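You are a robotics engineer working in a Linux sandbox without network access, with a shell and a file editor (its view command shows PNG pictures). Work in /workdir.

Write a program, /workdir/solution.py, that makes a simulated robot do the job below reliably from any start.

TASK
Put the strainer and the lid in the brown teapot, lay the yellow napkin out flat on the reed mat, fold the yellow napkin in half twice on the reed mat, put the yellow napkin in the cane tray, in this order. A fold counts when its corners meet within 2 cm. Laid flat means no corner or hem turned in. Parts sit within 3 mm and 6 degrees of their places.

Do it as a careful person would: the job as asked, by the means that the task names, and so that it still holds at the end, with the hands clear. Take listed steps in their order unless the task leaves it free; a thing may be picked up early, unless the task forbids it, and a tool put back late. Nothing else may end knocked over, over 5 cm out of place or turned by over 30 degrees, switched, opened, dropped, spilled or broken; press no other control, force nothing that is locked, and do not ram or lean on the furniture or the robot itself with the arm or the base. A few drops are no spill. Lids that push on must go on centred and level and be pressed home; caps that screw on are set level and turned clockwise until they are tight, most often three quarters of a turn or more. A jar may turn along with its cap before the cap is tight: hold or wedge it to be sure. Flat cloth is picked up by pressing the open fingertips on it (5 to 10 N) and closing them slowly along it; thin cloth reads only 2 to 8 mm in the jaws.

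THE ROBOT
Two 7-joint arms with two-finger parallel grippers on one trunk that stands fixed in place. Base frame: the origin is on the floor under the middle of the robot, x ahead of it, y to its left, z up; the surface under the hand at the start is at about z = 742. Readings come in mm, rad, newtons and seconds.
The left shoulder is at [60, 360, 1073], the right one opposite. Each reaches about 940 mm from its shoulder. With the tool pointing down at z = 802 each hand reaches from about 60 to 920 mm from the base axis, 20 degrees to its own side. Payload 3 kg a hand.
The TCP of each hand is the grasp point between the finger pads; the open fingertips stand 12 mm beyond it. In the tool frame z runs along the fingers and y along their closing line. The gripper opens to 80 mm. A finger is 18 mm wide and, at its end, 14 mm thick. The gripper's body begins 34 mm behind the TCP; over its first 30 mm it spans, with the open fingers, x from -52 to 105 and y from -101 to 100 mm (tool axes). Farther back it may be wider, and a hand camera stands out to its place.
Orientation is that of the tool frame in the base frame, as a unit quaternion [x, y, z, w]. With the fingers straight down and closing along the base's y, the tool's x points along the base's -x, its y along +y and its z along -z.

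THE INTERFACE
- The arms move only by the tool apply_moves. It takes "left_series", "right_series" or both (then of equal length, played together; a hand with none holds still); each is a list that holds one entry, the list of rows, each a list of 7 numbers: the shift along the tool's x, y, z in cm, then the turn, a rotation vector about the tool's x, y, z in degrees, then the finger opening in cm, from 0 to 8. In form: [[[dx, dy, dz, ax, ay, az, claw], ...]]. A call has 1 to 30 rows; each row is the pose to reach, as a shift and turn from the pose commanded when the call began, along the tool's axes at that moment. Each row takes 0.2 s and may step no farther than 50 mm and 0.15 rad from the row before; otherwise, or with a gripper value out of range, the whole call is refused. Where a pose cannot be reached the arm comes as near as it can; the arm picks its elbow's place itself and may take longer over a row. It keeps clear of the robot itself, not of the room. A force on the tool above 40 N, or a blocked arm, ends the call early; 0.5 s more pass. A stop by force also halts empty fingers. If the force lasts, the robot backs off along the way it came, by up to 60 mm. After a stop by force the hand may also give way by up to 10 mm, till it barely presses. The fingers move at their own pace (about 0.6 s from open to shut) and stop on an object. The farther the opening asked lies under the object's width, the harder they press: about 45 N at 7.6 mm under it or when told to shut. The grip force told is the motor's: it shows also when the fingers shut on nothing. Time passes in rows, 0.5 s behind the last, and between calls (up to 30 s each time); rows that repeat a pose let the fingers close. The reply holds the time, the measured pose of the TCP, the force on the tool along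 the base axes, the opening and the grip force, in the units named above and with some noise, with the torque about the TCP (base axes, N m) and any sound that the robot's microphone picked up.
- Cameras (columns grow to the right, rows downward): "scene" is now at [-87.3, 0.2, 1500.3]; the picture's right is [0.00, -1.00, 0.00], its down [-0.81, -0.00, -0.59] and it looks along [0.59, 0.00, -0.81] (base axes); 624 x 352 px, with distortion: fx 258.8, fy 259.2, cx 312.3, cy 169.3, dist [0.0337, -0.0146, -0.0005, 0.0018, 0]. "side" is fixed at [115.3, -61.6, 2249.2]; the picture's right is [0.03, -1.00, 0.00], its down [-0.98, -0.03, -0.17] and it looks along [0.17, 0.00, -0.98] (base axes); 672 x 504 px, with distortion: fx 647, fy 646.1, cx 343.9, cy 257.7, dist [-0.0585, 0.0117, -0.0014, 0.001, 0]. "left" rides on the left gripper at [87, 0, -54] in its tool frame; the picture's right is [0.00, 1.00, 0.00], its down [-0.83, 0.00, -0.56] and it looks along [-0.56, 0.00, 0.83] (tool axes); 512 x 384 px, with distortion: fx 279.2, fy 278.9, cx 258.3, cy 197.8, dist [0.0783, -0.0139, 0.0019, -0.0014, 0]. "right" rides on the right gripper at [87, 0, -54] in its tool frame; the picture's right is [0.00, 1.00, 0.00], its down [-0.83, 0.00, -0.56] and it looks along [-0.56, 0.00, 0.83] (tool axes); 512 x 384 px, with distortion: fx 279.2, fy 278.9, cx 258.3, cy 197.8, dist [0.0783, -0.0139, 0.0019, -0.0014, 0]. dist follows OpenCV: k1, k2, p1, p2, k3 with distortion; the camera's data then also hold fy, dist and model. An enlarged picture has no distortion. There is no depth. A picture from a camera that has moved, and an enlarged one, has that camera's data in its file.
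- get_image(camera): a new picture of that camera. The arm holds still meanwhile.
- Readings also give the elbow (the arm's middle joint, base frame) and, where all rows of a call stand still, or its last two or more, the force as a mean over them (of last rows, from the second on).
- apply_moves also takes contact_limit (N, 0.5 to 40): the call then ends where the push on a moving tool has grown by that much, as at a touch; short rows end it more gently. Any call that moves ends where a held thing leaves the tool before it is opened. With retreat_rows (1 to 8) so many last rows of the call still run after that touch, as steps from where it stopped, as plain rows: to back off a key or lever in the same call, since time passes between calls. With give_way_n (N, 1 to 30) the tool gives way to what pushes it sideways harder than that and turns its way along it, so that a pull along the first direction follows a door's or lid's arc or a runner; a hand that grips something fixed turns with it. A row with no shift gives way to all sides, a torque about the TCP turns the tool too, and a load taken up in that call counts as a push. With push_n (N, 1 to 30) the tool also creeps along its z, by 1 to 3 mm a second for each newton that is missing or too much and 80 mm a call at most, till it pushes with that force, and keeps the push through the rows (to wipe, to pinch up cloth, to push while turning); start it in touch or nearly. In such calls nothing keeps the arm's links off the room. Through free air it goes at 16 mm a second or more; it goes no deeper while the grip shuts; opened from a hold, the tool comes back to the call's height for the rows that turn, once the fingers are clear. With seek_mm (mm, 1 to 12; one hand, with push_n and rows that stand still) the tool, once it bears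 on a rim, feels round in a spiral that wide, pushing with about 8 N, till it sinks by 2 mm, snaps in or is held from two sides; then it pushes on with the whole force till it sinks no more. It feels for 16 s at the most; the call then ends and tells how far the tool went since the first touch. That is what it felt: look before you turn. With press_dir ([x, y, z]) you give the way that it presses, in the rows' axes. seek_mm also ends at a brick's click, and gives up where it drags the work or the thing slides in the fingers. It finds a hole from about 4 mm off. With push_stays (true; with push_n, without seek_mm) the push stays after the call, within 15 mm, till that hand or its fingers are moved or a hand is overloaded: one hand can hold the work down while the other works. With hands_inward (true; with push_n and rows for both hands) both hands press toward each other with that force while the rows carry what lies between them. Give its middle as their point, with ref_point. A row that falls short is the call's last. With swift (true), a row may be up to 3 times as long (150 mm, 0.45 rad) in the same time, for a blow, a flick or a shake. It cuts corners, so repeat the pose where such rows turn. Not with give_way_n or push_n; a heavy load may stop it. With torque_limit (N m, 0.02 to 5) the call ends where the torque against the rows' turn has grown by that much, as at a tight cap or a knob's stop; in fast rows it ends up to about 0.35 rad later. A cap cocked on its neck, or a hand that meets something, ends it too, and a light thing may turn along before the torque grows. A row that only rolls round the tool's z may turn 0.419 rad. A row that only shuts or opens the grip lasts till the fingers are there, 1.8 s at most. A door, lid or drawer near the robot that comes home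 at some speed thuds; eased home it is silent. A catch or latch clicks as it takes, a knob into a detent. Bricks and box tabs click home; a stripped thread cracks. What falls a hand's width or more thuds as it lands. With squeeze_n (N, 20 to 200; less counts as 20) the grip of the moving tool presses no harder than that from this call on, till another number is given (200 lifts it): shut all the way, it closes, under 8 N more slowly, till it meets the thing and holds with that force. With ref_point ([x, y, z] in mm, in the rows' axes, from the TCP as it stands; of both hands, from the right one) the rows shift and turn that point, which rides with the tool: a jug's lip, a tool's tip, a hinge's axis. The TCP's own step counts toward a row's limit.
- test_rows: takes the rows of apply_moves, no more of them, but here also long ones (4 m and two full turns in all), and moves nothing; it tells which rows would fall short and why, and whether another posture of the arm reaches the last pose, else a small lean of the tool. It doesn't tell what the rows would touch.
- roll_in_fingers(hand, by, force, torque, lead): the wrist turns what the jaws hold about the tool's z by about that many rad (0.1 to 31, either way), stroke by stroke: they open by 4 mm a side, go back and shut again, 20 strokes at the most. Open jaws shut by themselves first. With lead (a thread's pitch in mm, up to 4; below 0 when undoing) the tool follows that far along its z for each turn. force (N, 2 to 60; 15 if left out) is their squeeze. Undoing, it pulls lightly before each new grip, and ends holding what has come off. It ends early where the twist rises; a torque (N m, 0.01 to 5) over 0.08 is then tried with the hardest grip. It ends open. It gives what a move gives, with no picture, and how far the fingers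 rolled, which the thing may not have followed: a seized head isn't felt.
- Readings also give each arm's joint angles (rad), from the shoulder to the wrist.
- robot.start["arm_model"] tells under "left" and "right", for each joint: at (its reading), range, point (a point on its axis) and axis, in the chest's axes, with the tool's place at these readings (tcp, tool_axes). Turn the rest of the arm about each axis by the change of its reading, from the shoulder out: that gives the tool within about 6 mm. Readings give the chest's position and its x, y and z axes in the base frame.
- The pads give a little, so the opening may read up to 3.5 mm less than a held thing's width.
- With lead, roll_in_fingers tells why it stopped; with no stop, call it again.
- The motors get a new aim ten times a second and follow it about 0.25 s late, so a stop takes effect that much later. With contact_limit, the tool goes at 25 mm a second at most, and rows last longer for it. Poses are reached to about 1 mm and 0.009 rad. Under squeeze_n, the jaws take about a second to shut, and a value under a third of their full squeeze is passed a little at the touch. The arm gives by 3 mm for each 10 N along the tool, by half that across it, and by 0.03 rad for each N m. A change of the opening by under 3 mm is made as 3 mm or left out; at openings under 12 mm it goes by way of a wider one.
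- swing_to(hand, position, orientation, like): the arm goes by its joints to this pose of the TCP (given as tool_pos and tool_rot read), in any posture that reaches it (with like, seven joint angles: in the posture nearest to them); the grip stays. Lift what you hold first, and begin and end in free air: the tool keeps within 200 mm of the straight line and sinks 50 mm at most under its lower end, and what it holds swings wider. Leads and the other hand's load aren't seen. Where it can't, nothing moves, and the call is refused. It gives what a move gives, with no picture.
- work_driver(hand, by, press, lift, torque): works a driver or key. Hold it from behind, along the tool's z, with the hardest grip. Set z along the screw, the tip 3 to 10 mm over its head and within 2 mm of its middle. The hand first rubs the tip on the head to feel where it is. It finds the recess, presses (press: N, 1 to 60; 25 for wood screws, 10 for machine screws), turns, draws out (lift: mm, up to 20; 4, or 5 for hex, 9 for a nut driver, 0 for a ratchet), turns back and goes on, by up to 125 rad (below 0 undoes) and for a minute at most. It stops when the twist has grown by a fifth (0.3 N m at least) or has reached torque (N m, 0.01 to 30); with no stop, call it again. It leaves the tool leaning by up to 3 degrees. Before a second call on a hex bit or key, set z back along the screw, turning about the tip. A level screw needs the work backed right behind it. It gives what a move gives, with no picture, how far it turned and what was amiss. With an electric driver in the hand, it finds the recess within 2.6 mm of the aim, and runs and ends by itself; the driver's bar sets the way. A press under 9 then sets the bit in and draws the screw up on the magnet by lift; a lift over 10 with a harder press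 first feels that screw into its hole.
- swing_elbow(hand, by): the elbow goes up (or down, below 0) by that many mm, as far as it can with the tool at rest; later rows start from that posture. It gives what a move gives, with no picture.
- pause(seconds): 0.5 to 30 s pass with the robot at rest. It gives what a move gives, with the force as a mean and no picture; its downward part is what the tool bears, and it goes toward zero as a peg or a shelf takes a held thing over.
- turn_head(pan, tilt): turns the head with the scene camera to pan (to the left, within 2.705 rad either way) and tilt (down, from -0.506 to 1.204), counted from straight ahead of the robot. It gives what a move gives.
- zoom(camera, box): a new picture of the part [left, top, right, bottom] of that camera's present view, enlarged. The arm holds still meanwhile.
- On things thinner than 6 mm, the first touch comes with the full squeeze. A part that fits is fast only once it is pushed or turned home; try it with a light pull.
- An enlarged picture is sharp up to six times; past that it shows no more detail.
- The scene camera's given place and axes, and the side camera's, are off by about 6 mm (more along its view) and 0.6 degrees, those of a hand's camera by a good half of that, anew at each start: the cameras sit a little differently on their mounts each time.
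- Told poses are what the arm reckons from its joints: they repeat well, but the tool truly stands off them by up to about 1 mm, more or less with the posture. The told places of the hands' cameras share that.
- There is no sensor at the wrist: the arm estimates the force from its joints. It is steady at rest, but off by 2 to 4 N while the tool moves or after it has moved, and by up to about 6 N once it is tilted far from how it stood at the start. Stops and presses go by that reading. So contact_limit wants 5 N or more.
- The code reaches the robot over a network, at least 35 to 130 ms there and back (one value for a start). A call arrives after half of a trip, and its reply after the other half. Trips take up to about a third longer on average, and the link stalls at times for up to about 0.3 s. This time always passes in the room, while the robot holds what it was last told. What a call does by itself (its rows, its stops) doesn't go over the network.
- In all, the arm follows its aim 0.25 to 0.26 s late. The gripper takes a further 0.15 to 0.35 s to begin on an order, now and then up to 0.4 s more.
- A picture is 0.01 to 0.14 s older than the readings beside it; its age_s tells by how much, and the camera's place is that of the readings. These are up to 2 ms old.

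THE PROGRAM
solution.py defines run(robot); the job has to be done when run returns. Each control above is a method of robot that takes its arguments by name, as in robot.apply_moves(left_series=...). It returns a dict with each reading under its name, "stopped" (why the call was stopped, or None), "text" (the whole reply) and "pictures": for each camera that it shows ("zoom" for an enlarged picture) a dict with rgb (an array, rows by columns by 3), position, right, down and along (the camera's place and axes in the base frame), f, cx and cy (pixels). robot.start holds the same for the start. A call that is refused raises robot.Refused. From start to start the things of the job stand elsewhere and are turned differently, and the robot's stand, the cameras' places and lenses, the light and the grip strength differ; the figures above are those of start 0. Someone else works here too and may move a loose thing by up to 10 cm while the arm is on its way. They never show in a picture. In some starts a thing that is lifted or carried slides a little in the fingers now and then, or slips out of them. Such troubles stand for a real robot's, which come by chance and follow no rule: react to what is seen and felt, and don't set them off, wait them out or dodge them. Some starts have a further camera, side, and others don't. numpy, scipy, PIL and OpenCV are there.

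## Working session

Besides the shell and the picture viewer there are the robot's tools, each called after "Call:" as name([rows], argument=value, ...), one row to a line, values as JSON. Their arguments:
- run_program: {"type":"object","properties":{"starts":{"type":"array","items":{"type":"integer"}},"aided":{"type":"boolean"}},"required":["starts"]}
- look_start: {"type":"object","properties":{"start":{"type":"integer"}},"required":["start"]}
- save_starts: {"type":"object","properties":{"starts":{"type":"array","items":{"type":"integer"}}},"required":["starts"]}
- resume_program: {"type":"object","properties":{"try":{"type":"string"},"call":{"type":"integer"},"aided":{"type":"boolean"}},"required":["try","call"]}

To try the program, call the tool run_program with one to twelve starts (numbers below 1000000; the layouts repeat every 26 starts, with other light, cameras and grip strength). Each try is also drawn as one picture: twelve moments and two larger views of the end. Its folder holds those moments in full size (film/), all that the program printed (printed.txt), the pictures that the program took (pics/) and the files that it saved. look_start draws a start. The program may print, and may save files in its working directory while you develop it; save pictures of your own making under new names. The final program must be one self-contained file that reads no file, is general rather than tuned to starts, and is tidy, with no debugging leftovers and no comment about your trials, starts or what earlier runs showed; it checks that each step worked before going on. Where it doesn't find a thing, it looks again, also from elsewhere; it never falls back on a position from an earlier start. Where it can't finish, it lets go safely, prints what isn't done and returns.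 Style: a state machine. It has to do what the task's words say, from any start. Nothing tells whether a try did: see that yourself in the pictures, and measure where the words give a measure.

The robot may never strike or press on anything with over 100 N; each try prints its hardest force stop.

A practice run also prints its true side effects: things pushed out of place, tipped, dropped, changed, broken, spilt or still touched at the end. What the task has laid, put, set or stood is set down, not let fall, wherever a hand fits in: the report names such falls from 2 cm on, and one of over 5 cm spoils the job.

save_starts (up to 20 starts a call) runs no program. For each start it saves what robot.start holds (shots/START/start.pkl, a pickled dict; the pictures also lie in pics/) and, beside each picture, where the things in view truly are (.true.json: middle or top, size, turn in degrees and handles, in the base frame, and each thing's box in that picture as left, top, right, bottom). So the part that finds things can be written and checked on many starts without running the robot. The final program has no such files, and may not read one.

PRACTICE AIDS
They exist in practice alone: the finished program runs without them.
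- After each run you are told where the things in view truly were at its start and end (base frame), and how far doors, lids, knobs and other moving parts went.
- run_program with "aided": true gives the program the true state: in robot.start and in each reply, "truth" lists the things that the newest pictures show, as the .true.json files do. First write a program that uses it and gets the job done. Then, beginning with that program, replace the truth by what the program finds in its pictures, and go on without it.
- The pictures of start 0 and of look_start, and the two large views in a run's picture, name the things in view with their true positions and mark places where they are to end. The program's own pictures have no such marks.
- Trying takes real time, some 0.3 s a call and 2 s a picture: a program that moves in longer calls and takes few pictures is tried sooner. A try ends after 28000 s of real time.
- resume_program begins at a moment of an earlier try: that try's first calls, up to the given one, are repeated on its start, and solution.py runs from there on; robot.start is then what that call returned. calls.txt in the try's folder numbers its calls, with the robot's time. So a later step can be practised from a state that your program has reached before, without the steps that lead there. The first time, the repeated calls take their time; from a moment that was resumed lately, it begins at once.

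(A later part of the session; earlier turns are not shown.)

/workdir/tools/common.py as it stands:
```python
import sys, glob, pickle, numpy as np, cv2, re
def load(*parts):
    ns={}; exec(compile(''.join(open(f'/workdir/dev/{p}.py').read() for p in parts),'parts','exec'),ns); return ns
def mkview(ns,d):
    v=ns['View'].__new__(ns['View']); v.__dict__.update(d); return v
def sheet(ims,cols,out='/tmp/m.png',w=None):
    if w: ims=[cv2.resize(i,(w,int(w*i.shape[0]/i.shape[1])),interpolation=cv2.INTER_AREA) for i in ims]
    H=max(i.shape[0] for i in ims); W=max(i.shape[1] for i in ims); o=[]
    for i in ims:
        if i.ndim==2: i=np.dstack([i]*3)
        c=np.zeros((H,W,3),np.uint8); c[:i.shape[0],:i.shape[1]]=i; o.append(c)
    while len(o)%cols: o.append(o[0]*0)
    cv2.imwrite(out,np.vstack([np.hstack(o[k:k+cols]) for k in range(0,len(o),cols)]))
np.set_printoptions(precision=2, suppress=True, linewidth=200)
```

View /tmp/m.png

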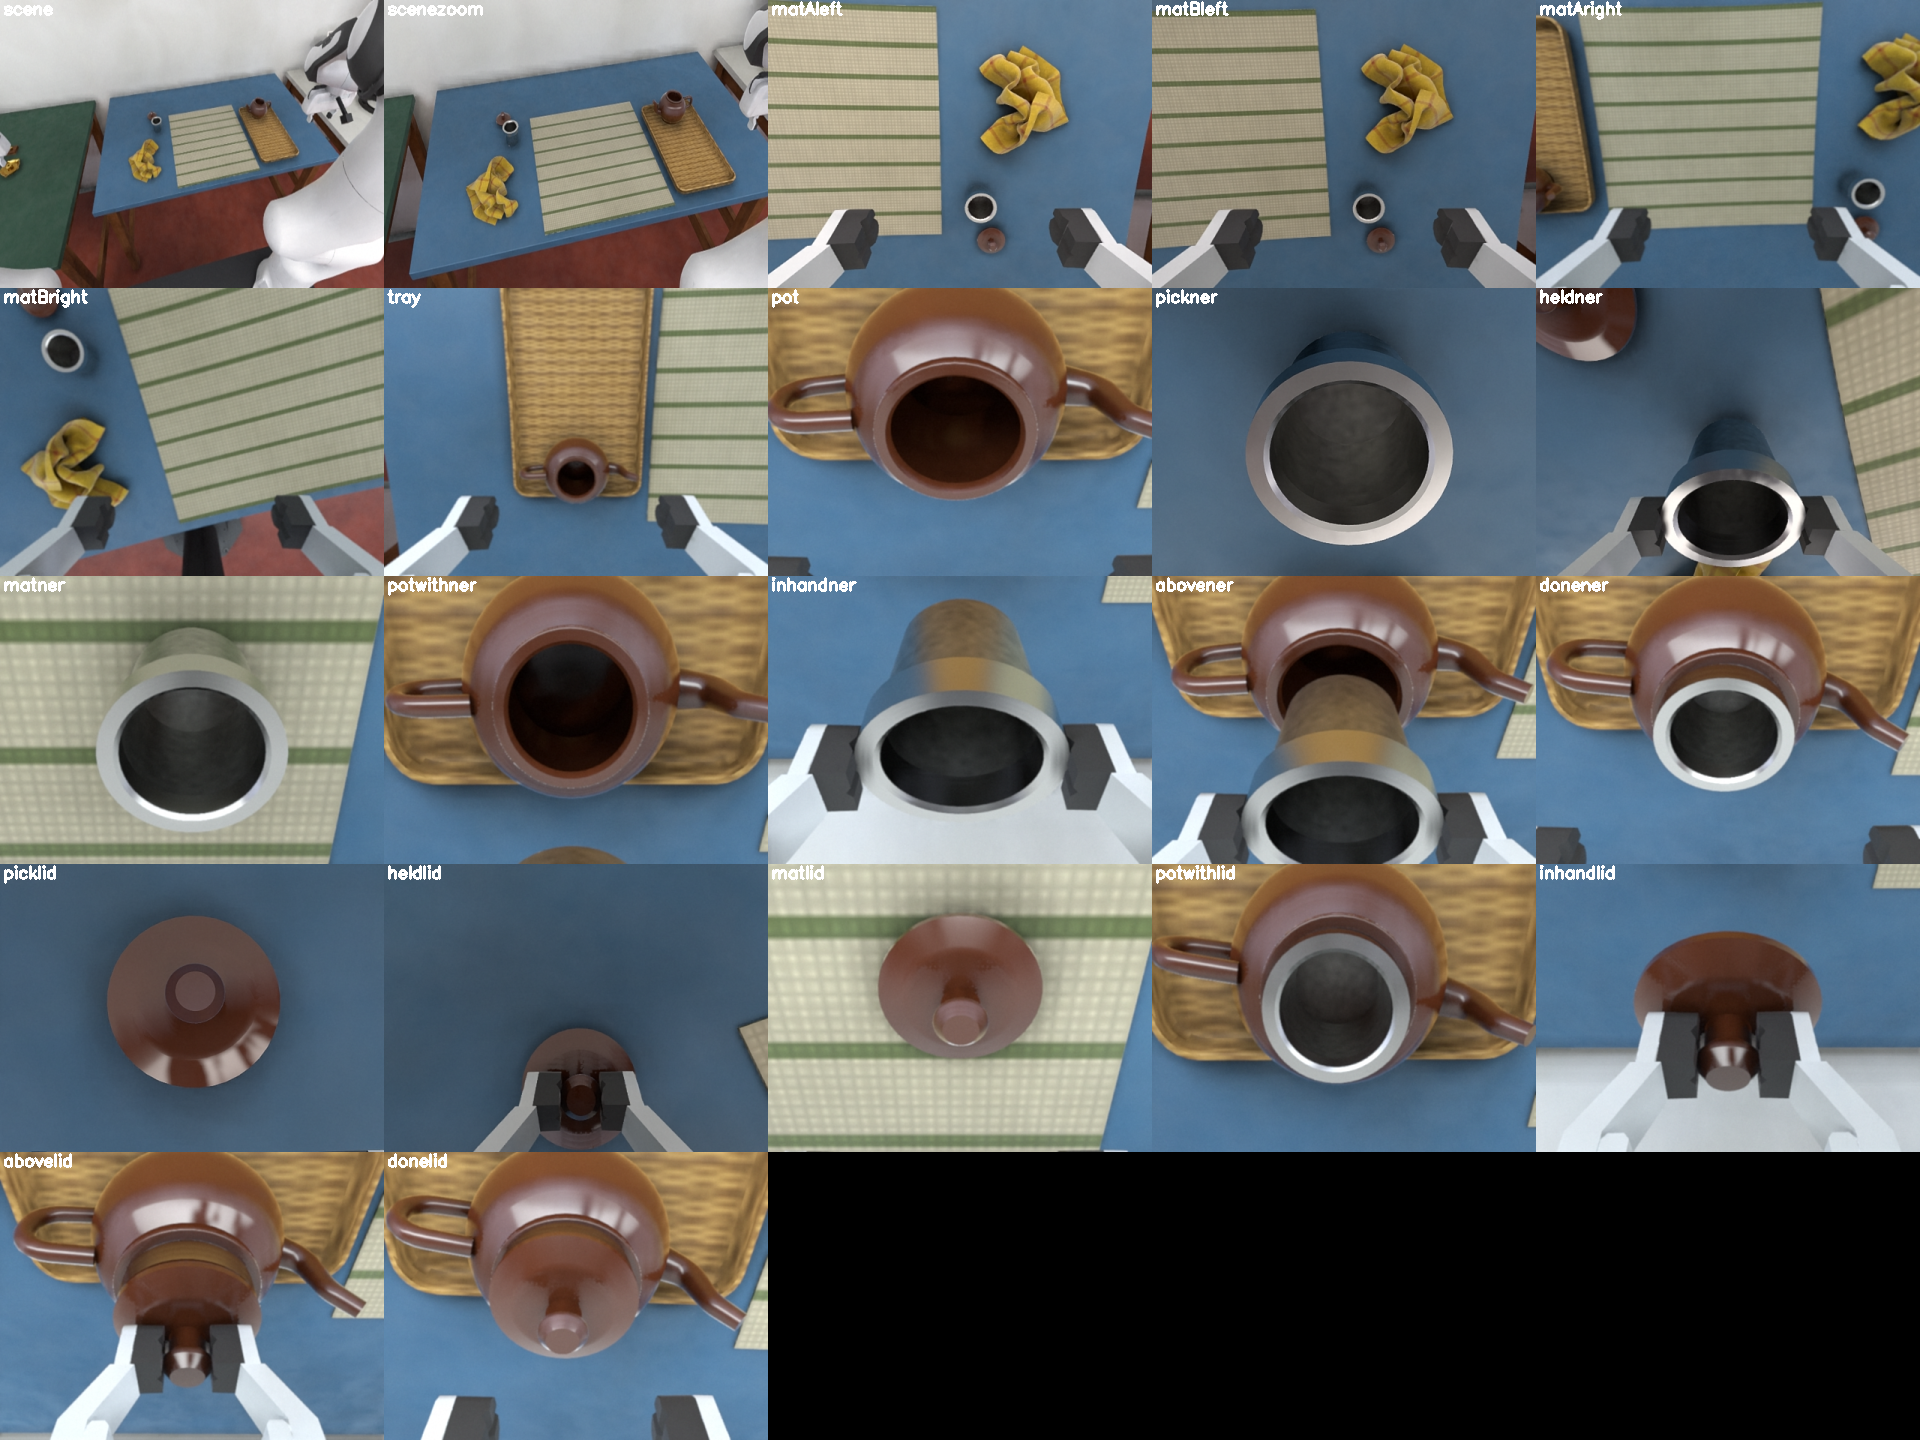

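```bash
cd /workdir; cat > /tmp/a.py <<'E'
import sys; sys.path.insert(0,'/workdir/tools')
from common import *
import json
for s in range(26):
    T={}
    for f in glob.glob(f'shots/{s}/pics/*.true.json'):
        for t in json.load(open(f))['things']: T[t['name']]=t
    st=pickle.load(open(f'shots/{s}/start.pkl','rb'))
    g=lambda n:np.array(T[n].get('centre') or T[n]['top'])[:2] if n in T else np.zeros(2)
    P=g('brown teapot'); S=g('teapot strainer'); L=g('brown teapot lid'); N=g('yellow napkin')
    print(s,'mat',g('reed mat'),'pot r',round(np.linalg.norm(P-[60,-360])),'S',S,round(np.linalg.norm(S-[60,360])),round(np.linalg.norm(S-[60,-360])),'L',L,round(np.linalg.norm(L-[60,360])),'N',N,'SL',round(np.linalg.norm(S-L)),'SN',round(np.linalg.norm(S-N)),'LN',round(np.linalg.norm(L-N)),st['head pan, tilt'],np.array(st['left_tool_pos']).round(),np.array(st['right_tool_pos']).round())
E
python3 /tmp/a.py; for s in 0 2 5 11 12 14 15; do echo "== $s"; grep -v "TEXT\|t: \|calib" runs/016_start$s/log.txt | cut -c1-170 | head -34; done
```

```text
0 mat [465. -20.] pot r 510 S [595. 253.] 546 814 L [694. 322.] 635 N [403. 375.] SL 121 SN 227 LN 296 [0.003, 0.941] [ 586.  375. 1052.] [ 483.  -46. 1023.]
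1 mat [465. -20.] pot r 510 S [743. 131.] 720 841 L [642. 342.] 582 N [364. 312.] SL 234 SN 420 LN 280 [0.005, 0.916] [ 507.  311. 1056.] [ 671. -128. 1027.]
2 mat [ 715. -120.] pot r 365 S [825. 313.] 766 1019 L [873. 181.] 832 N [636. 244.] SL 140 SN 201 LN 245 [-0.164, 0.764] [ 516.  827. 1014.] [ 521. -186. 1081.]
3 mat [ 615. -120.] pot r 669 S [745. 172.] 710 867 L [713. 301.] 656 N [530. 237.] SL 133 SN 225 LN 194 [-0.133, 0.84] [ 582.  303. 1072.] [ 610. -196. 1020.]
4 mat [515. -20.] pot r 365 S [833. 142.] 803 922 L [658. 359.] 598 N [462. 347.] SL 279 SN 424 LN 196 [-0.094, 0.902] [ 472.  331. 1080.] [ 408.  -44. 1100.]
5 mat [515.  80.] pot r 567 S [739. 324.] 680 964 L [672. 449.] 618 N [452. 451.] SL 142 SN 314 LN 220 [0.159, 0.908] [ 402.  421. 1083.] [ 568.  -28. 1087.]
6 mat [ 615. -120.] pot r 669 S [755. 181.] 718 881 L [745. 355.] 685 N [556. 238.] SL 174 SN 207 LN 222 [-0.192, 0.829] [ 586.  359. 1093.] [ 598. -258. 1025.]
7 mat [565. -20.] pot r 365 S [672. 234.] 625 853 L [681. 424.] 624 N [468. 339.] SL 190 SN 229 LN 229 [-0.086, 0.876] [ 465.  363. 1028.] [ 406.  -61. 1101.]
8 mat [ 615. -220.] pot r 693 S [732.  92.] 723 810 L [740. 213.] 696 N [536. 123.] SL 121 SN 198 LN 223 [-0.227, 0.82] [ 533.  203. 1046.] [ 532. -289. 1013.]
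9 mat [565. -70.] pot r 365 S [791. 246.] 740 950 L [676. 387.] 617 N [511. 308.] SL 182 SN 287 LN 183 [-0.096, 0.883] [ 502.  320. 1079.] [ 514. -120. 1089.]
10 mat [515.  30.] pot r 561 S [781. 136.] 755 875 L [664. 358.] 604 N [449. 343.] SL 251 SN 391 LN 216 [0.113, 0.906] [ 444.  334. 1078.] [ 598.  -18. 1032.]
11 mat [ 615. -120.] pot r 669 S [730. 142.] 705 837 L [897. 165.] 859 N [552. 264.] SL 169 SN 216 LN 359 [-0.126, 0.819] [ 483.  264. 1065.] [ 530. -227. 1012.]
12 mat [565.  80.] pot r 617 S [683. 409.] 625 990 L [635. 519.] 597 N [462. 452.] SL 120 SN 225 LN 186 [0.049, 0.867] [ 352.  388. 1120.] [ 518.   17. 1077.]
13 mat [ 665. -270.] pot r 756 S [784.  21.] 799 818 L [871.  86.] 856 N [630.  91.] SL 109 SN 169 LN 241 [-0.258, 0.778] [ 658.  211. 1087.] [ 498. -395. 1020.]
14 mat [615. -20.] pot r 660 S [752. 294.] 695 952 L [891. 312.] 832 N [546. 314.] SL 140 SN 207 LN 345 [-0.031, 0.815] [ 600.  337. 1015.] [ 515. -131. 1046.]
15 mat [615.  30.] pot r 661 S [894. 250.] 841 1033 L [786. 396.] 727 N [539. 369.] SL 182 SN 374 LN 248 [0.005, 0.819] [ 511.  333. 1017.] [ 482.  -56. 1034.]
16 mat [465. -70.] pot r 514 S [662. 177.] 629 807 L [601. 382.] 541 N [404. 242.] SL 214 SN 266 LN 242 [-0.119, 0.962] [ 462.  355. 1037.] [ 677. -166. 1064.]
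17 mat [ 615. -120.] pot r 365 S [840. 156.] 806 935 L [722. 272.] 668 N [511. 239.] SL 165 SN 339 LN 214 [-0.168, 0.831] [ 482.  248. 1106.] [ 497. -156. 1122.]
18 mat [ 565. -120.] pot r 620 S [759. 250.] 708 928 L [660. 250.] 610 N [458. 217.] SL 99 SN 303 LN 205 [-0.225, 0.867] [ 578.  292. 1079.] [ 518. -226. 1027.]
19 mat [465. -70.] pot r 514 S [642. 240.] 594 836 L [660. 365.] 600 N [391. 274.] SL 126 SN 253 LN 284 [-0.321, 0.972] [ 541.  319. 1026.] [ 657. -124. 1066.]
20 mat [ 465. -170.] pot r 535 S [611.  85.] 616 708 L [685. 240.] 636 N [364. 175.] SL 172 SN 263 LN 328 [-0.122, 1.075] [ 521.  207. 1073.] [ 601. -353. 1113.]
21 mat [465. -70.] pot r 514 S [659. 201.] 620 821 L [637. 369.] 577 N [389. 237.] SL 169 SN 272 LN 281 [-0.042, 0.953] [ 518.  356. 1017.] [ 534. -107. 1038.]
22 mat [515. -20.] pot r 560 S [776. 140.] 749 873 L [624. 402.] 566 N [420. 311.] SL 303 SN 395 LN 223 [-0.035, 0.885] [ 542.  414. 1014.] [ 652. -134. 1117.]
23 mat [ 565. -170.] pot r 631 S [726.  97.] 716 808 L [822. 150.] 790 N [517. 185.] SL 110 SN 227 LN 307 [-0.155, 0.853] [ 539.  234. 1107.] [ 586. -342. 1116.]
24 mat [ 565. -170.] pot r 631 S [760.  86.] 752 830 L [712. 182.] 676 N [495. 138.] SL 107 SN 270 LN 221 [-0.209, 0.859] [ 538.  230. 1050.] [ 602. -351. 1109.]
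25 mat [ 665. -270.] pot r 365 S [794.  28.] 806 830 L [895.  57.] 888 N [602. 105.] SL 105 SN 207 LN 297 [-0.201, 0.777] [ 566.  163. 1116.] [ 551. -288. 1021.]
== 0
[18 31s 51] teapot strainer [595. 253.] tilt 0
[22 36s 57] at True L [594.8 253.6 799. ] F[ 1.1 -3.4 -0.4] o80.0 g0.1
[23 38s 60] shut L [594.7 253.6 799. ] F[ 1.2 -3.4 -0.8] o57.8 g22.4
[23 38s 60] [([595.0, 253.0, 769.0], 0, [740.0, 797.0])]
[25 39s 63] [([595.0, 247.0, 782.0], 0, [754.0, 811.0])]
[26 42s 69] [([580.0, 0.0, 779.0], 0, [750.0, 807.0])]
[27 44s 71]    STOP apply_moves stopped in row 3 (left hand): the force on the tool changed by as much as was asked; the commanded pose now lies on the row's line, as far
[27 44s 71] put L [579.7   0.7 801. ] F[ 2.6 -3.9 -0.3] o57.7 g22.1
[27 44s 71] dz 0.0 [([580.0, 0.0, 771.0], 0, [742.0, 799.0])]
[28 46s 75] [([580.0, 0.0, 770.0], 0, [742.0, 799.0])]
[32 56s 89] shut R [577.8   0.2 800.8] F[-1.1  0.7  0.1] o7.0 g26.7
[40 60s 106] off [0 0] [([569.0, -344.0, 860.0], 0, [831.0, 888.0]), ([570.0, -370.0, 785.0], 0, [745.0, 825.0])]
[41 62s 108]    STOP apply_moves stopped in row 2 (right hand): the force on the tool changed by as much as was asked; the commanded pose now lies on the row's line, as f
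[41 62s 108] touch R [ 569.4 -369.7  883.7] F[-1.7  0.9 -0.7] o7.1 g26.6
[41 62s 108] sunk 0.2999999999999545 [([569.0, -344.0, 854.0], 1, [825.0, 883.0]), ([570.0, -370.0, 785.0], 0, [745.0, 825.0])]
[42 79s 150] seek R [ 574.  -371.2  881.6] F[-0.8  2.   7.8] o7.2 g27.1
[42 79s 150] sunk 2.3999999999999773 [([573.0, -345.0, 854.0], 3, [824.0, 884.0]), ([570.0, -370.0, 785.0], 0, [745.0, 825.0])]
[45 82s 158] END [([569.0, -311.0, 836.0], 52, [790.0, 882.0]), ([570.0, -370.0, 785.0], 0, [745.0, 825.0])]
[45 82s 158] brown teapot lid [694. 322.] tilt 0
[49 87s 165] at True L [692.4 321.5 771.6] F[ 1.6 -2.7 -0.3] o42.9 g0.1
[50 89s 168] shut L [692.4 321.6 771.3] F[ 1.4 -2.7 -0.2] o16.8 g21.9
[50 89s 168] [([694.0, 321.0, 756.0], 0, [740.0, 773.0])]
[52 90s 170] [([692.0, 316.0, 756.0], 0, [740.0, 773.0])]
[53 91s 171]    STOP apply_moves stopped in row 1 (left hand): the held thing left the tool; the commanded pose is now the measured one
[53 91s 171] [([692.0, 316.0, 756.0], 0, [740.0, 773.0])]
[56 109s 192]    STOP apply_moves stopped in row 24 (left hand): the force on the tool changed by as much as was asked; the commanded pose now lies on the row's line, as 
[56 109s 192] put L [582.6   7.4 771.1] F[ 1.5 -3.2 -1.7] o0.0 g0.0
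[56 109s 192] dz -2.8999999999999773 [([692.0, 316.0, 756.0], 0, [740.0, 773.0])]
[57 112s 194] [([692.0, 316.0, 756.0], 0, [740.0, 773.0])]
[61 117s 203] shut R [658.1 178.8 897.7] F[-0.1  1.4 -0.1] o44.0 g0.1
[68 123s 214] off [0 0] [([692.0, 316.0, 756.0], 0, [740.0, 773.0]), ([553.0, -447.0, 785.0], 0, [745.0, 825.0])]
[69 124s 216]    STOP apply_moves stopped in row 1 (right hand): the force on the tool passed its limit at 46 N (the readings are from after the stop); the commanded pose
[69 124s 216] touch R [ 577.1 -366.9  878.7] F[-0.5  1.6 -0.4] o0.0 g0.0
[69 124s 216] sunk -21.700000000000045 [([692.0, 316.0, 756.0], 0, [740.0, 773.0]), ([553.0, -447.0, 785.0], 0, [745.0, 825.0])]
== 2
[18 28s 48] teapot strainer [825. 313.] tilt 0
[22 32s 54] at True L [826.2 311.7 798. ] F[ 1.2 -1.3  0.6] o80.0 g0.1
[23 34s 58] shut L [826.  311.8 797.8] F[ 1.1 -0.9  0.4] o58.2 g21.7
[23 34s 58] [([825.0, 312.0, 769.0], 0, [740.0, 797.0])]
[25 35s 61] [([821.0, 307.0, 782.0], 0, [754.0, 811.0])]
[26 38s 67] [([578.0, -1.0, 779.0], 0, [750.0, 808.0])]
[27 40s 70]    STOP apply_moves stopped in row 3 (left hand): the force on the tool changed by as much as was asked; the commanded pose now lies on the row's line, as far
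[27 40s 70] put L [580.3  -0.6 799.7] F[ 0.7 -1.1  0.3] o58.2 g22.2
[27 40s 70] dz -1.2999999999999545 [([579.0, -1.0, 771.0], 0, [742.0, 799.0])]
[28 42s 74] [([579.0, -1.0, 770.0], 0, [742.0, 799.0])]
[32 50s 86] shut R [578.   -1.8 803. ] F[-0.2  1.5 -0.8] o0.0 g17.8
[40 57s 100] off [0 4] [([651.0, 39.0, 770.0], 0, [742.0, 799.0]), ([820.0, -470.0, 785.0], 0, [745.0, 825.0])]
[41 60s 104] touch R [ 820.1 -465.7  823.1] F[0.5 1.1 0.8] o0.0 g17.3
[41 60s 104] sunk 60.89999999999998 [([651.0, 39.0, 770.0], 0, [742.0, 799.0]), ([820.0, -470.0, 785.0], 0, [745.0, 825.0])]
[42 80s 142] seek R [ 818.  -461.1  790.7] F[-2.1 -3.7  8.5] o0.0 g17.6
[42 80s 142] sunk 93.29999999999995 [([651.0, 39.0, 770.0], 0, [742.0, 799.0]), ([820.0, -459.0, 785.0], 0, [745.0, 825.0])]
[45 88s 159] END [([651.0, 39.0, 770.0], 0, [742.0, 799.0]), ([822.0, -467.0, 898.0], 1, [857.0, 939.0])]
[45 88s 159] brown teapot lid [873. 181.] tilt 14
[49 96s 173] at True L [872.3 181.3 775. ] F[-0.4 -1.3  0. ] o44.0 g0.0
[50 98s 176] shut L [872.3 181.3 774.5] F[-0.8 -1.2  0.2] o17.2 g21.9
[50 98s 176] [([873.0, 181.0, 757.0], 0, [740.0, 773.0])]
[52 99s 180] [([868.0, 178.0, 771.0], 0, [754.0, 788.0])]
[53 102s 187] [([580.0, 1.0, 765.0], 0, [748.0, 782.0])]
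[54 104s 190]    STOP apply_moves stopped in row 3 (left hand): the force on the tool changed by as much as was asked; the commanded pose now lies on the row's line, as f
[54 104s 190] put L [579.5   0.1 776.3] F[ 1.  -1.3 -0.5] o17.0 g22.1
[54 104s 190] dz 1.169239262228416 [([580.0, 0.0, 759.0], 0, [742.0, 775.0])]
[55 106s 195] [([580.0, 0.0, 758.0], 0, [742.0, 775.0])]
[59 113s 207]    STOP apply_moves stopped in row 3 (right hand): the force on the tool passed its limit at 40 N (the readings are from after the stop); the commanded pose
[59 113s 207] shut R [578.7   0.6 820.7] F[-1.2 -0.2  4.7] o0.0 g0.0
[67 116s 217] off [0 4] [([595.0, -4.0, 758.0], 0, [742.0, 775.0]), ([390.0, 51.0, 609.0], 79, [500.0, 718.0])]
[68 120s 220] touch R [580.2   6.1 794.9] F[ 0.6  0.6 -0.4] o0.0 g0.1
[68 120s 220] sunk 62.10000000000002 [([595.0, -4.0, 758.0], 0, [742.0, 775.0]), ([390.0, 51.0, 609.0], 79, [500.0, 718.0])]
[69 126s 231]    STOP apply_moves stopped in row 3 (right hand): it sank and bears again, or is held from two sides; the commanded pose is now the measured one
[69 126s 231] seek R [579.9   3.8 770.7] F[-0.3 -0.2  1.9] o0.0 g0.1
== 5
[18 35s 53] teapot strainer [739. 324.] tilt 0
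[22 40s 61] at True L [739.3 324.2 799.5] F[ 1.2  0.1 -0.5] o80.0 g0.1
[23 42s 64] shut L [739.2 324.2 799.4] F[ 0.9  0.  -0.6] o57.7 g23.5
[23 42s 64] [([739.0, 324.0, 768.0], 0, [740.0, 797.0])]
[25 43s 67] [([736.0, 318.0, 782.0], 0, [754.0, 811.0])]
[26 47s 73] [([579.0, -1.0, 778.0], 0, [749.0, 806.0])]
[27 48s 76]    STOP apply_moves stopped in row 3 (left hand): the force on the tool changed by as much as was asked; the commanded pose now lies on the row's line, as far
[27 48s 76] put L [579.6   0.2 801.5] F[ 0.5  0.2 -0.2] o57.7 g23.2
[27 48s 76] dz 0.5 [([579.0, 0.0, 771.0], 0, [742.0, 799.0])]
[28 51s 79] [([579.0, 0.0, 770.0], 0, [742.0, 799.0])]
[32 58s 90] shut R [578.8  -0.1 798.4] F[-1.7  0.3  0.6] o58.1 g24.2
[33 60s 92]    STOP apply_moves stopped in row 4 (right hand): the held thing left the tool; the commanded pose is now the measured one
[39 62s 100] off [2.5 0. ] [([579.0, 7.0, 770.0], 0, [742.0, 799.0]), ([620.0, -270.0, 785.0], 0, [745.0, 825.0])]
[40 66s 103] touch R [ 622.9 -269.8  821.7] F[-0.4 -2.8  1.6] o0.0 g17.7
[40 66s 103] sunk 62.299999999999955 [([579.0, 7.0, 770.0], 0, [742.0, 799.0]), ([620.0, -270.0, 785.0], 0, [745.0, 825.0])]
[41 85s 139] seek R [ 620.5 -265.7  790.8] F[-1.6 -4.3  9.4] o0.0 g17.3
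[41 85s 139] sunk 93.20000000000005 [([579.0, 7.0, 770.0], 0, [742.0, 799.0]), ([623.0, -264.0, 785.0], 0, [745.0, 825.0])]
[44 93s 155] END [([579.0, 7.0, 770.0], 0, [742.0, 799.0]), ([622.0, -266.0, 899.0], 1, [858.0, 940.0])]
[44 93s 155] brown teapot lid [672. 449.] tilt 0
[48 98s 164] at True L [672.6 448.3 771.8] F[0.7 0.  0.5] o44.5 g0.1
[49 100s 168] shut L [672.8 448.1 771.8] F[0.4 0.1 0.3] o17.2 g21.1
[49 100s 168] [([672.0, 448.0, 757.0], 0, [740.0, 773.0])]
[51 101s 172] [([671.0, 443.0, 771.0], 0, [754.0, 788.0])]
[52 105s 180]    STOP apply_moves stopped in row 15 (left hand): the force on the tool passed its limit at 46 N (the readings are from after the stop); the commanded pose
[52 105s 180] [([582.0, -10.0, 815.0], 7, [794.0, 837.0])]
[53 106s 181]    STOP apply_moves stopped in row 2 (left hand): the force on the tool changed by as much as was asked; the commanded pose now lies on the row's line, as f
[53 106s 181] put L [583.6  -7.9 828.1] F[-0.7  0.2  2.4] o17.2 g20.7
[53 106s 181] dz 54.10000000000002 [([582.0, -10.0, 816.0], 7, [794.0, 837.0])]
[54 108s 186] [([579.0, 3.0, 813.0], 14, [788.0, 839.0])]
[55 112s 194]    STOP apply_moves stopped in row 16 (right hand): the force on the tool passed its limit at 40 N (the readings are from after the stop); the commanded pos
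[58 113s 198]    STOP apply_moves stopped in row 2 (right hand): the force on the tool passed its limit at 54 N (the readings are from after the stop); the commanded pose
[58 113s 198] shut R [583.5   7.4 876.1] F[ 0.  -0.2  5.7] o0.0 g0.0
[66 117s 209] off [2.5 0. ] [([533.0, -45.0, 813.0], 11, [790.0, 836.0]), ([599.0, 16.0, 782.0], 0, [742.0, 822.0])]
[67 119s 211]    STOP apply_moves stopped in row 4 (right hand): the force on the tool changed by as much as was asked; the commanded pose now lies on the row's line, as 
== 11
[18 28s 49] teapot strainer [730. 142.] tilt 0
[22 32s 55] at True L [730.8 142.4 799.2] F[-0.6 -1.8 -2.8] o79.9 g0.1
[23 34s 59] shut L [730.7 142.4 799.2] F[-0.6 -2.2 -2.8] o58.0 g20.2
[23 34s 59] [([730.0, 142.0, 768.0], 0, [740.0, 797.0])]
[25 35s 62] [([725.0, 138.0, 782.0], 0, [753.0, 810.0])]
[26 38s 67] [([579.0, 0.0, 779.0], 0, [750.0, 807.0])]
[27 39s 70]    STOP apply_moves stopped in row 3 (left hand): the force on the tool changed by as much as was asked; the commanded pose now lies on the row's line, as far
[27 39s 70] put L [580.5   0.1 801.3] F[-1.1 -1.2 -2. ] o57.8 g19.6
[27 39s 70] dz 0.2999999999999545 [([580.0, 0.0, 771.0], 1, [742.0, 800.0])]
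[28 41s 73] [([579.0, 0.0, 770.0], 0, [742.0, 799.0])]
[32 49s 84] shut R [578.1   0.6 801.5] F[ 0.5  0.3 -0.9] o0.0 g12.2
[40 56s 97] off [-4  3] [([661.0, 3.0, 770.0], 0, [742.0, 799.0]), ([720.0, -470.0, 785.0], 0, [745.0, 825.0])]
[41 59s 100] touch R [ 714.6 -465.4  822. ] F[ 1.  -0.6 -0.3] o0.0 g11.9
[41 59s 100] sunk 62.0 [([661.0, 3.0, 770.0], 0, [742.0, 799.0]), ([720.0, -470.0, 785.0], 0, [745.0, 825.0])]
[42 79s 139] seek R [ 717.2 -459.6  790.2] F[-3.  -0.7  7.1] o0.0 g11.6
[42 79s 139] sunk 93.79999999999995 [([661.0, 3.0, 770.0], 0, [742.0, 799.0]), ([718.0, -459.0, 785.0], 0, [745.0, 825.0])]
[45 87s 154] END [([661.0, 3.0, 770.0], 0, [742.0, 799.0]), ([721.0, -469.0, 901.0], 0, [860.0, 941.0])]
[45 87s 154] brown teapot lid [897. 165.] tilt 26
[49 94s 169] at True L [896.1 164.3 772.7] F[-1.5  0.5 -2.4] o43.7 g0.0
[50 96s 171] shut L [896.4 164.7 772.7] F[-1.   0.2 -1.7] o16.9 g20.2
[50 96s 171] [([897.0, 165.0, 757.0], 0, [740.0, 773.0])]
[52 97s 173] [([891.0, 162.0, 770.0], 0, [753.0, 786.0])]
[53 100s 181] [([580.0, 0.0, 767.0], 0, [751.0, 784.0])]
[54 101s 185]    STOP apply_moves stopped in row 3 (left hand): the force on the tool changed by as much as was asked; the commanded pose now lies on the row's line, as f
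[54 101s 185] put L [578.8  -0.  774.7] F[ 0.1 -1.2  1.1] o16.9 g20.0
[54 101s 185] dz -0.7313233057457182 [([579.0, 0.0, 759.0], 0, [742.0, 775.0])]
[55 104s 190] [([579.0, 0.0, 758.0], 0, [742.0, 775.0])]
[59 111s 202]    STOP apply_moves stopped in row 3 (right hand): the force on the tool passed its limit at 40 N (the readings are from after the stop); the commanded pose
[59 111s 202] shut R [581.7   0.6 820. ] F[-0.4  0.   2.3] o0.0 g0.0
[67 114s 211] off [-4  3] [([574.0, -11.0, 758.0], 0, [742.0, 775.0]), ([603.0, 26.0, 795.0], 37, [700.0, 889.0])]
[68 116s 213]    STOP apply_moves stopped in row 2 (right hand): the force on the tool changed by as much as was asked; the commanded pose now lies on the row's line, as 
[68 116s 213] touch R [579.2   5.4 853. ] F[1.2 0.9 0.3] o0.0 g0.0
[68 116s 213] sunk 4.0 [([574.0, -11.0, 758.0], 0, [742.0, 775.0]), ([604.0, 26.0, 795.0], 37, [700.0, 889.0])]
[69 133s 240] seek R [575.   2. 851.] F[0.8 2.8 8.2] o0.4 g0.6
== 12
[18 34s 51] teapot strainer [683. 409.] tilt 0
[22 39s 59] at True L [682.8 409.2 799.4] F[ 2.  -1.5  2.3] o80.1 g0.2
[23 42s 63] shut L [682.3 409.1 798.9] F[ 2.  -1.   2.2] o57.7 g21.1
[23 42s 63] [([683.0, 409.0, 769.0], 0, [740.0, 797.0])]
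[25 42s 66] [([682.0, 404.0, 783.0], 0, [754.0, 811.0])]
[26 45s 70]    STOP apply_moves stopped in row 7 (left hand): the held thing left the tool; the commanded pose is now the measured one
[26 45s 70] [([652.0, 287.0, 770.0], 0, [742.0, 799.0])]
[28 58s 84] put L [579.9  -0.  797.4] F[ 0.9 -0.8  1.8] o0.0 g24.7
[28 58s 84] dz -3.6000000000000227 [([652.0, 287.0, 770.0], 0, [742.0, 799.0])]
[29 61s 88] [([652.0, 287.0, 770.0], 0, [742.0, 799.0])]
[33 68s 99] shut R [636.2 202.8 924.2] F[-0.1  1.2  0.6] o80.1 g0.0
[40 73s 111] off [0 0] [([652.0, 287.0, 770.0], 0, [742.0, 799.0]), ([670.0, -270.0, 785.0], 0, [745.0, 825.0])]
[41 77s 114] touch R [ 669.7 -270.6  821.9] F[-0.7 -1.5  0.3] o0.0 g20.1
[41 77s 114] sunk 62.10000000000002 [([652.0, 287.0, 770.0], 0, [742.0, 799.0]), ([670.0, -270.0, 785.0], 0, [745.0, 825.0])]
[42 96s 149] seek R [ 675.3 -271.4  790.4] F[-0.8  4.4  7.3] o0.0 g19.9
[42 96s 149] sunk 93.60000000000002 [([652.0, 287.0, 770.0], 0, [742.0, 799.0]), ([674.0, -268.0, 785.0], 0, [745.0, 825.0])]
[45 104s 165] END [([652.0, 287.0, 770.0], 0, [742.0, 799.0]), ([668.0, -270.0, 900.0], 0, [859.0, 940.0])]
[45 104s 165] brown teapot lid [635. 519.] tilt 0
[49 110s 174] at True L [634.5 518.7 771.6] F[ 1.5 -0.6  0.8] o43.7 g0.1
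[50 112s 178] shut L [634.6 518.3 771.8] F[ 1.6 -0.5  0.6] o16.8 g23.2
[50 112s 178] [([635.0, 518.0, 757.0], 0, [740.0, 773.0])]
[52 113s 183] [([634.0, 512.0, 771.0], 0, [754.0, 788.0])]
[53 118s 193] [([579.0, -1.0, 767.0], 0, [751.0, 784.0])]
[54 120s 196]    STOP apply_moves stopped in row 3 (left hand): the force on the tool changed by as much as was asked; the commanded pose now lies on the row's line, as f
[54 120s 196] put L [579.4  -0.2 773.8] F[ 0.8 -0.3  2.4] o16.8 g22.7
[54 120s 196] dz -0.20000000000004547 [([579.0, -1.0, 759.0], 0, [742.0, 775.0])]
[55 122s 200] [([578.0, -1.0, 758.0], 0, [742.0, 775.0])]
[59 128s 210]    STOP apply_moves stopped in row 3 (right hand): the force on the tool passed its limit at 40 N (the readings are from after the stop); the commanded pose
[59 128s 210] shut R [580.3  -2.7 820.4] F[-1.3  0.1  0.8] o0.0 g0.0
[67 132s 221] off [0 0] [([578.0, -1.0, 758.0], 0, [742.0, 775.0]), ([580.0, -2.0, 815.0], 0, [775.0, 855.0])]
[68 134s 224]    STOP apply_moves stopped in row 5 (right hand): the force on the tool changed by as much as was asked; the commanded pose now lies on the row's line, as 
[68 134s 224] touch R [578.5   0.4 829.3] F[ 0.2 -0.2 -0.3] o0.0 g0.0
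[68 134s 224] sunk 27.700000000000045 [([578.0, -1.0, 758.0], 0, [742.0, 775.0]), ([580.0, 2.0, 815.0], 2, [773.0, 857.0])]
[69 153s 259] seek R [577.5   6.2 820.6] F[-2.6 -1.9  8. ] o0.0 g0.1
== 14
[18 28s 41] teapot strainer [752. 294.] tilt 0
[22 32s 47] at True L [753.4 292.9 798.7] F[ 1.6 -0.1  0.6] o80.0 g0.0
[23 34s 50] shut L [753.4 292.9 798.6] F[ 1.5 -0.1 -0.1] o58.0 g22.2
[23 34s 50] [([752.0, 293.0, 769.0], 0, [740.0, 797.0])]
[25 35s 53] [([749.0, 288.0, 782.0], 0, [753.0, 810.0])]
[26 38s 59] [([578.0, 0.0, 778.0], 0, [749.0, 807.0])]
[27 40s 62]    STOP apply_moves stopped in row 3 (left hand): the force on the tool changed by as much as was asked; the commanded pose now lies on the row's line, as far
[27 40s 62] put L [579.8   0.3 800.6] F[ 0.9 -0.4  0.1] o58.0 g22.2
[27 40s 62] dz -0.39999999999997726 [([578.0, 0.0, 771.0], 0, [742.0, 799.0])]
[28 42s 65] [([578.0, 0.0, 770.0], 0, [742.0, 799.0])]
[32 50s 77] shut R [576.1  -0.9 799. ] F[-1.7  1.2  0. ] o57.6 g22.8
[40 55s 93] off [0 4] [([721.0, -365.0, 861.0], 0, [832.0, 889.0]), ([720.0, -370.0, 785.0], 0, [745.0, 825.0])]
[41 58s 100]    STOP apply_moves stopped in row 7 (right hand): the force on the tool changed by as much as was asked; the commanded pose now lies on the row's line, as f
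[41 58s 100] touch R [ 718.5 -366.1  838.3] F[-1.2  2.   0.4] o57.6 g23.1
[41 58s 100] sunk 45.700000000000045 [([721.0, -366.0, 810.0], 0, [781.0, 838.0]), ([720.0, -365.0, 785.0], 0, [745.0, 825.0])]
[42 75s 151] seek R [ 724.6 -367.3  838.1] F[0.2 6.7 6.2] o57.6 g23.6
[42 75s 151] sunk 45.89999999999998 [([727.0, -367.0, 809.0], 0, [781.0, 838.0]), ([726.0, -365.0, 785.0], 0, [745.0, 825.0])]
[45 78s 157] END [([726.0, -366.0, 808.0], 0, [780.0, 837.0]), ([726.0, -365.0, 785.0], 0, [745.0, 825.0])]
[45 78s 157] brown teapot lid [891. 312.] tilt 14
[49 84s 166] at True L [889.1 310.4 773.9] F[0.7 0.4 1.2] o43.0 g0.1
[50 87s 168] shut L [889.2 311.3 773.6] F[0.8 0.3 0.7] o17.1 g22.3
[50 87s 168] [([891.0, 311.0, 757.0], 0, [740.0, 773.0])]
[52 88s 173] [([888.0, 306.0, 770.0], 0, [753.0, 787.0])]
[53 92s 179] [([580.0, -1.0, 766.0], 0, [749.0, 783.0])]
[54 93s 181]    STOP apply_moves stopped in row 3 (left hand): the force on the tool changed by as much as was asked; the commanded pose now lies on the row's line, as fa
[54 93s 181] put L [577.8  -0.8 775.5] F[ 0.1  0.2 -0.2] o17.1 g22.0
[54 93s 181] dz 0.3692392622284615 [([580.0, -1.0, 759.0], 0, [742.0, 775.0])]
[55 96s 184] [([580.0, -1.0, 758.0], 0, [742.0, 775.0])]
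[59 104s 195] shut R [581.2  -3.3 772.7] F[-1.8  0.9  1. ] o0.0 g0.0
[67 110s 206] off [0 4] [([491.0, -29.0, 758.0], 0, [742.0, 775.0]), ([726.0, -365.0, 785.0], 0, [745.0, 825.0])]
[68 112s 209]    STOP apply_moves stopped in row 6 (right hand): the force on the tool changed by as much as was asked; the commanded pose now lies on the row's line, as 
[68 112s 209] touch R [ 726.9 -365.   820. ] F[-2.  -0.3  0.5] o0.0 g0.0
[68 112s 209] sunk 37.0 [([491.0, -29.0, 758.0], 0, [742.0, 775.0]), ([726.0, -365.0, 785.0], 0, [744.0, 826.0])]
[69 130s 251] seek R [ 723.9 -359.2  819.5] F[-2.8 -3.5  8.5] o0.0 g0.0
== 15
[18 27s 40] teapot strainer [894. 250.] tilt 16
[22 34s 49] at True L [892.4 249.6 798.9] F[ 0.8 -0.7  2. ] o79.9 g0.0
[23 36s 52] shut L [892.3 249.8 798.8] F[ 1.1 -0.7  2. ] o57.8 g24.0
[23 36s 52] [([894.0, 249.0, 769.0], 0, [740.0, 797.0])]
[25 37s 55] [([890.0, 246.0, 782.0], 0, [754.0, 811.0])]
[26 40s 61] [([580.0, -1.0, 779.0], 0, [750.0, 807.0])]
[27 42s 64]    STOP apply_moves stopped in row 3 (left hand): the force on the tool changed by as much as was asked; the commanded pose now lies on the row's line, as far
[27 42s 64] put L [578.7  -0.5 800.6] F[ 0.1 -1.1  1.1] o57.8 g23.5
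[27 42s 64] dz -0.1675701756298622 [([580.0, -1.0, 771.0], 0, [742.0, 799.0])]
[28 44s 67] [([580.0, -1.0, 770.0], 0, [742.0, 799.0])]
[32 53s 78] shut R [579.8  -1.1 803.1] F[ 0.6  0.1 -0.7] o57.6 g23.6
[40 58s 94] off [-4  3] [([717.0, -317.0, 858.0], 0, [829.0, 887.0]), ([720.0, -320.0, 785.0], 0, [745.0, 825.0])]
[41 61s 100]    STOP apply_moves stopped in row 6 (right hand): the force on the tool changed by as much as was asked; the commanded pose now lies on the row's line, as f
[41 61s 100] touch R [ 716.8 -318.5  841.1] F[ 0.  -2.3  0.5] o57.6 g22.3
[41 61s 100] sunk 42.89999999999998 [([717.0, -319.0, 809.0], 0, [780.0, 837.0]), ([717.0, -319.0, 785.0], 0, [745.0, 826.0])]
[42 78s 150] seek R [ 722.2 -315.5  840.6] F[-3.7  5.6  7.3] o57.4 g22.6
[42 78s 150] sunk 43.39999999999998 [([723.0, -316.0, 809.0], 0, [780.0, 837.0]), ([721.0, -313.0, 785.0], 0, [745.0, 826.0])]
[45 81s 156] END [([723.0, -315.0, 808.0], 0, [780.0, 837.0]), ([721.0, -313.0, 785.0], 0, [745.0, 825.0])]
[45 81s 156] brown teapot lid [786. 396.] tilt 0
[49 86s 163] at True L [786.  395.8 773.2] F[ 1.3 -1.4  0.9] o44.4 g0.1
[50 88s 165] shut L [785.9 395.8 773.1] F[ 1.1 -1.7  0.5] o16.8 g23.6
[50 88s 165] [([786.0, 396.0, 757.0], 1, [740.0, 774.0])]
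[52 89s 168] [([783.0, 390.0, 771.0], 1, [754.0, 788.0])]
[53 91s 171]    STOP apply_moves stopped in row 5 (left hand): the held thing left the tool; the commanded pose is now the measured one
[53 91s 171] [([751.0, 342.0, 756.0], 0, [740.0, 773.0])]
[56 109s 193] put L [579.8  -0.1 770. ] F[ 0.6 -0.5  0.9] o0.0 g6.2
[56 109s 193] dz -4.0 [([751.0, 342.0, 756.0], 0, [740.0, 773.0])]
[57 112s 196] [([751.0, 342.0, 756.0], 0, [740.0, 773.0])]
[61 118s 206] shut R [693.4 138.6 902.1] F[ 0.7  0.6 -0.3] o43.9 g0.0
[68 122s 215] off [-4  3] [([751.0, 342.0, 756.0], 0, [740.0, 773.0]), ([721.0, -313.0, 785.0], 0, [745.0, 825.0])]
[69 124s 218]    STOP apply_moves stopped in row 3 (right hand): the force on the tool changed by as much as was asked; the commanded pose now lies on the row's line, as 
[69 124s 218] touch R [ 715.8 -309.9  849.4] F[-0.8  1.4  0.6] o0.0 g0.1
[69 124s 218] sunk 7.600000000000023 [([751.0, 342.0, 756.0], 0, [740.0, 773.0]), ([721.0, -313.0, 785.0], 0, [745.0, 825.0])]
[70 141s 250]    STOP apply_moves stopped in row 3 (right hand): it sank and bears again, or is held from two sides; the commanded pose is now the measured one
```

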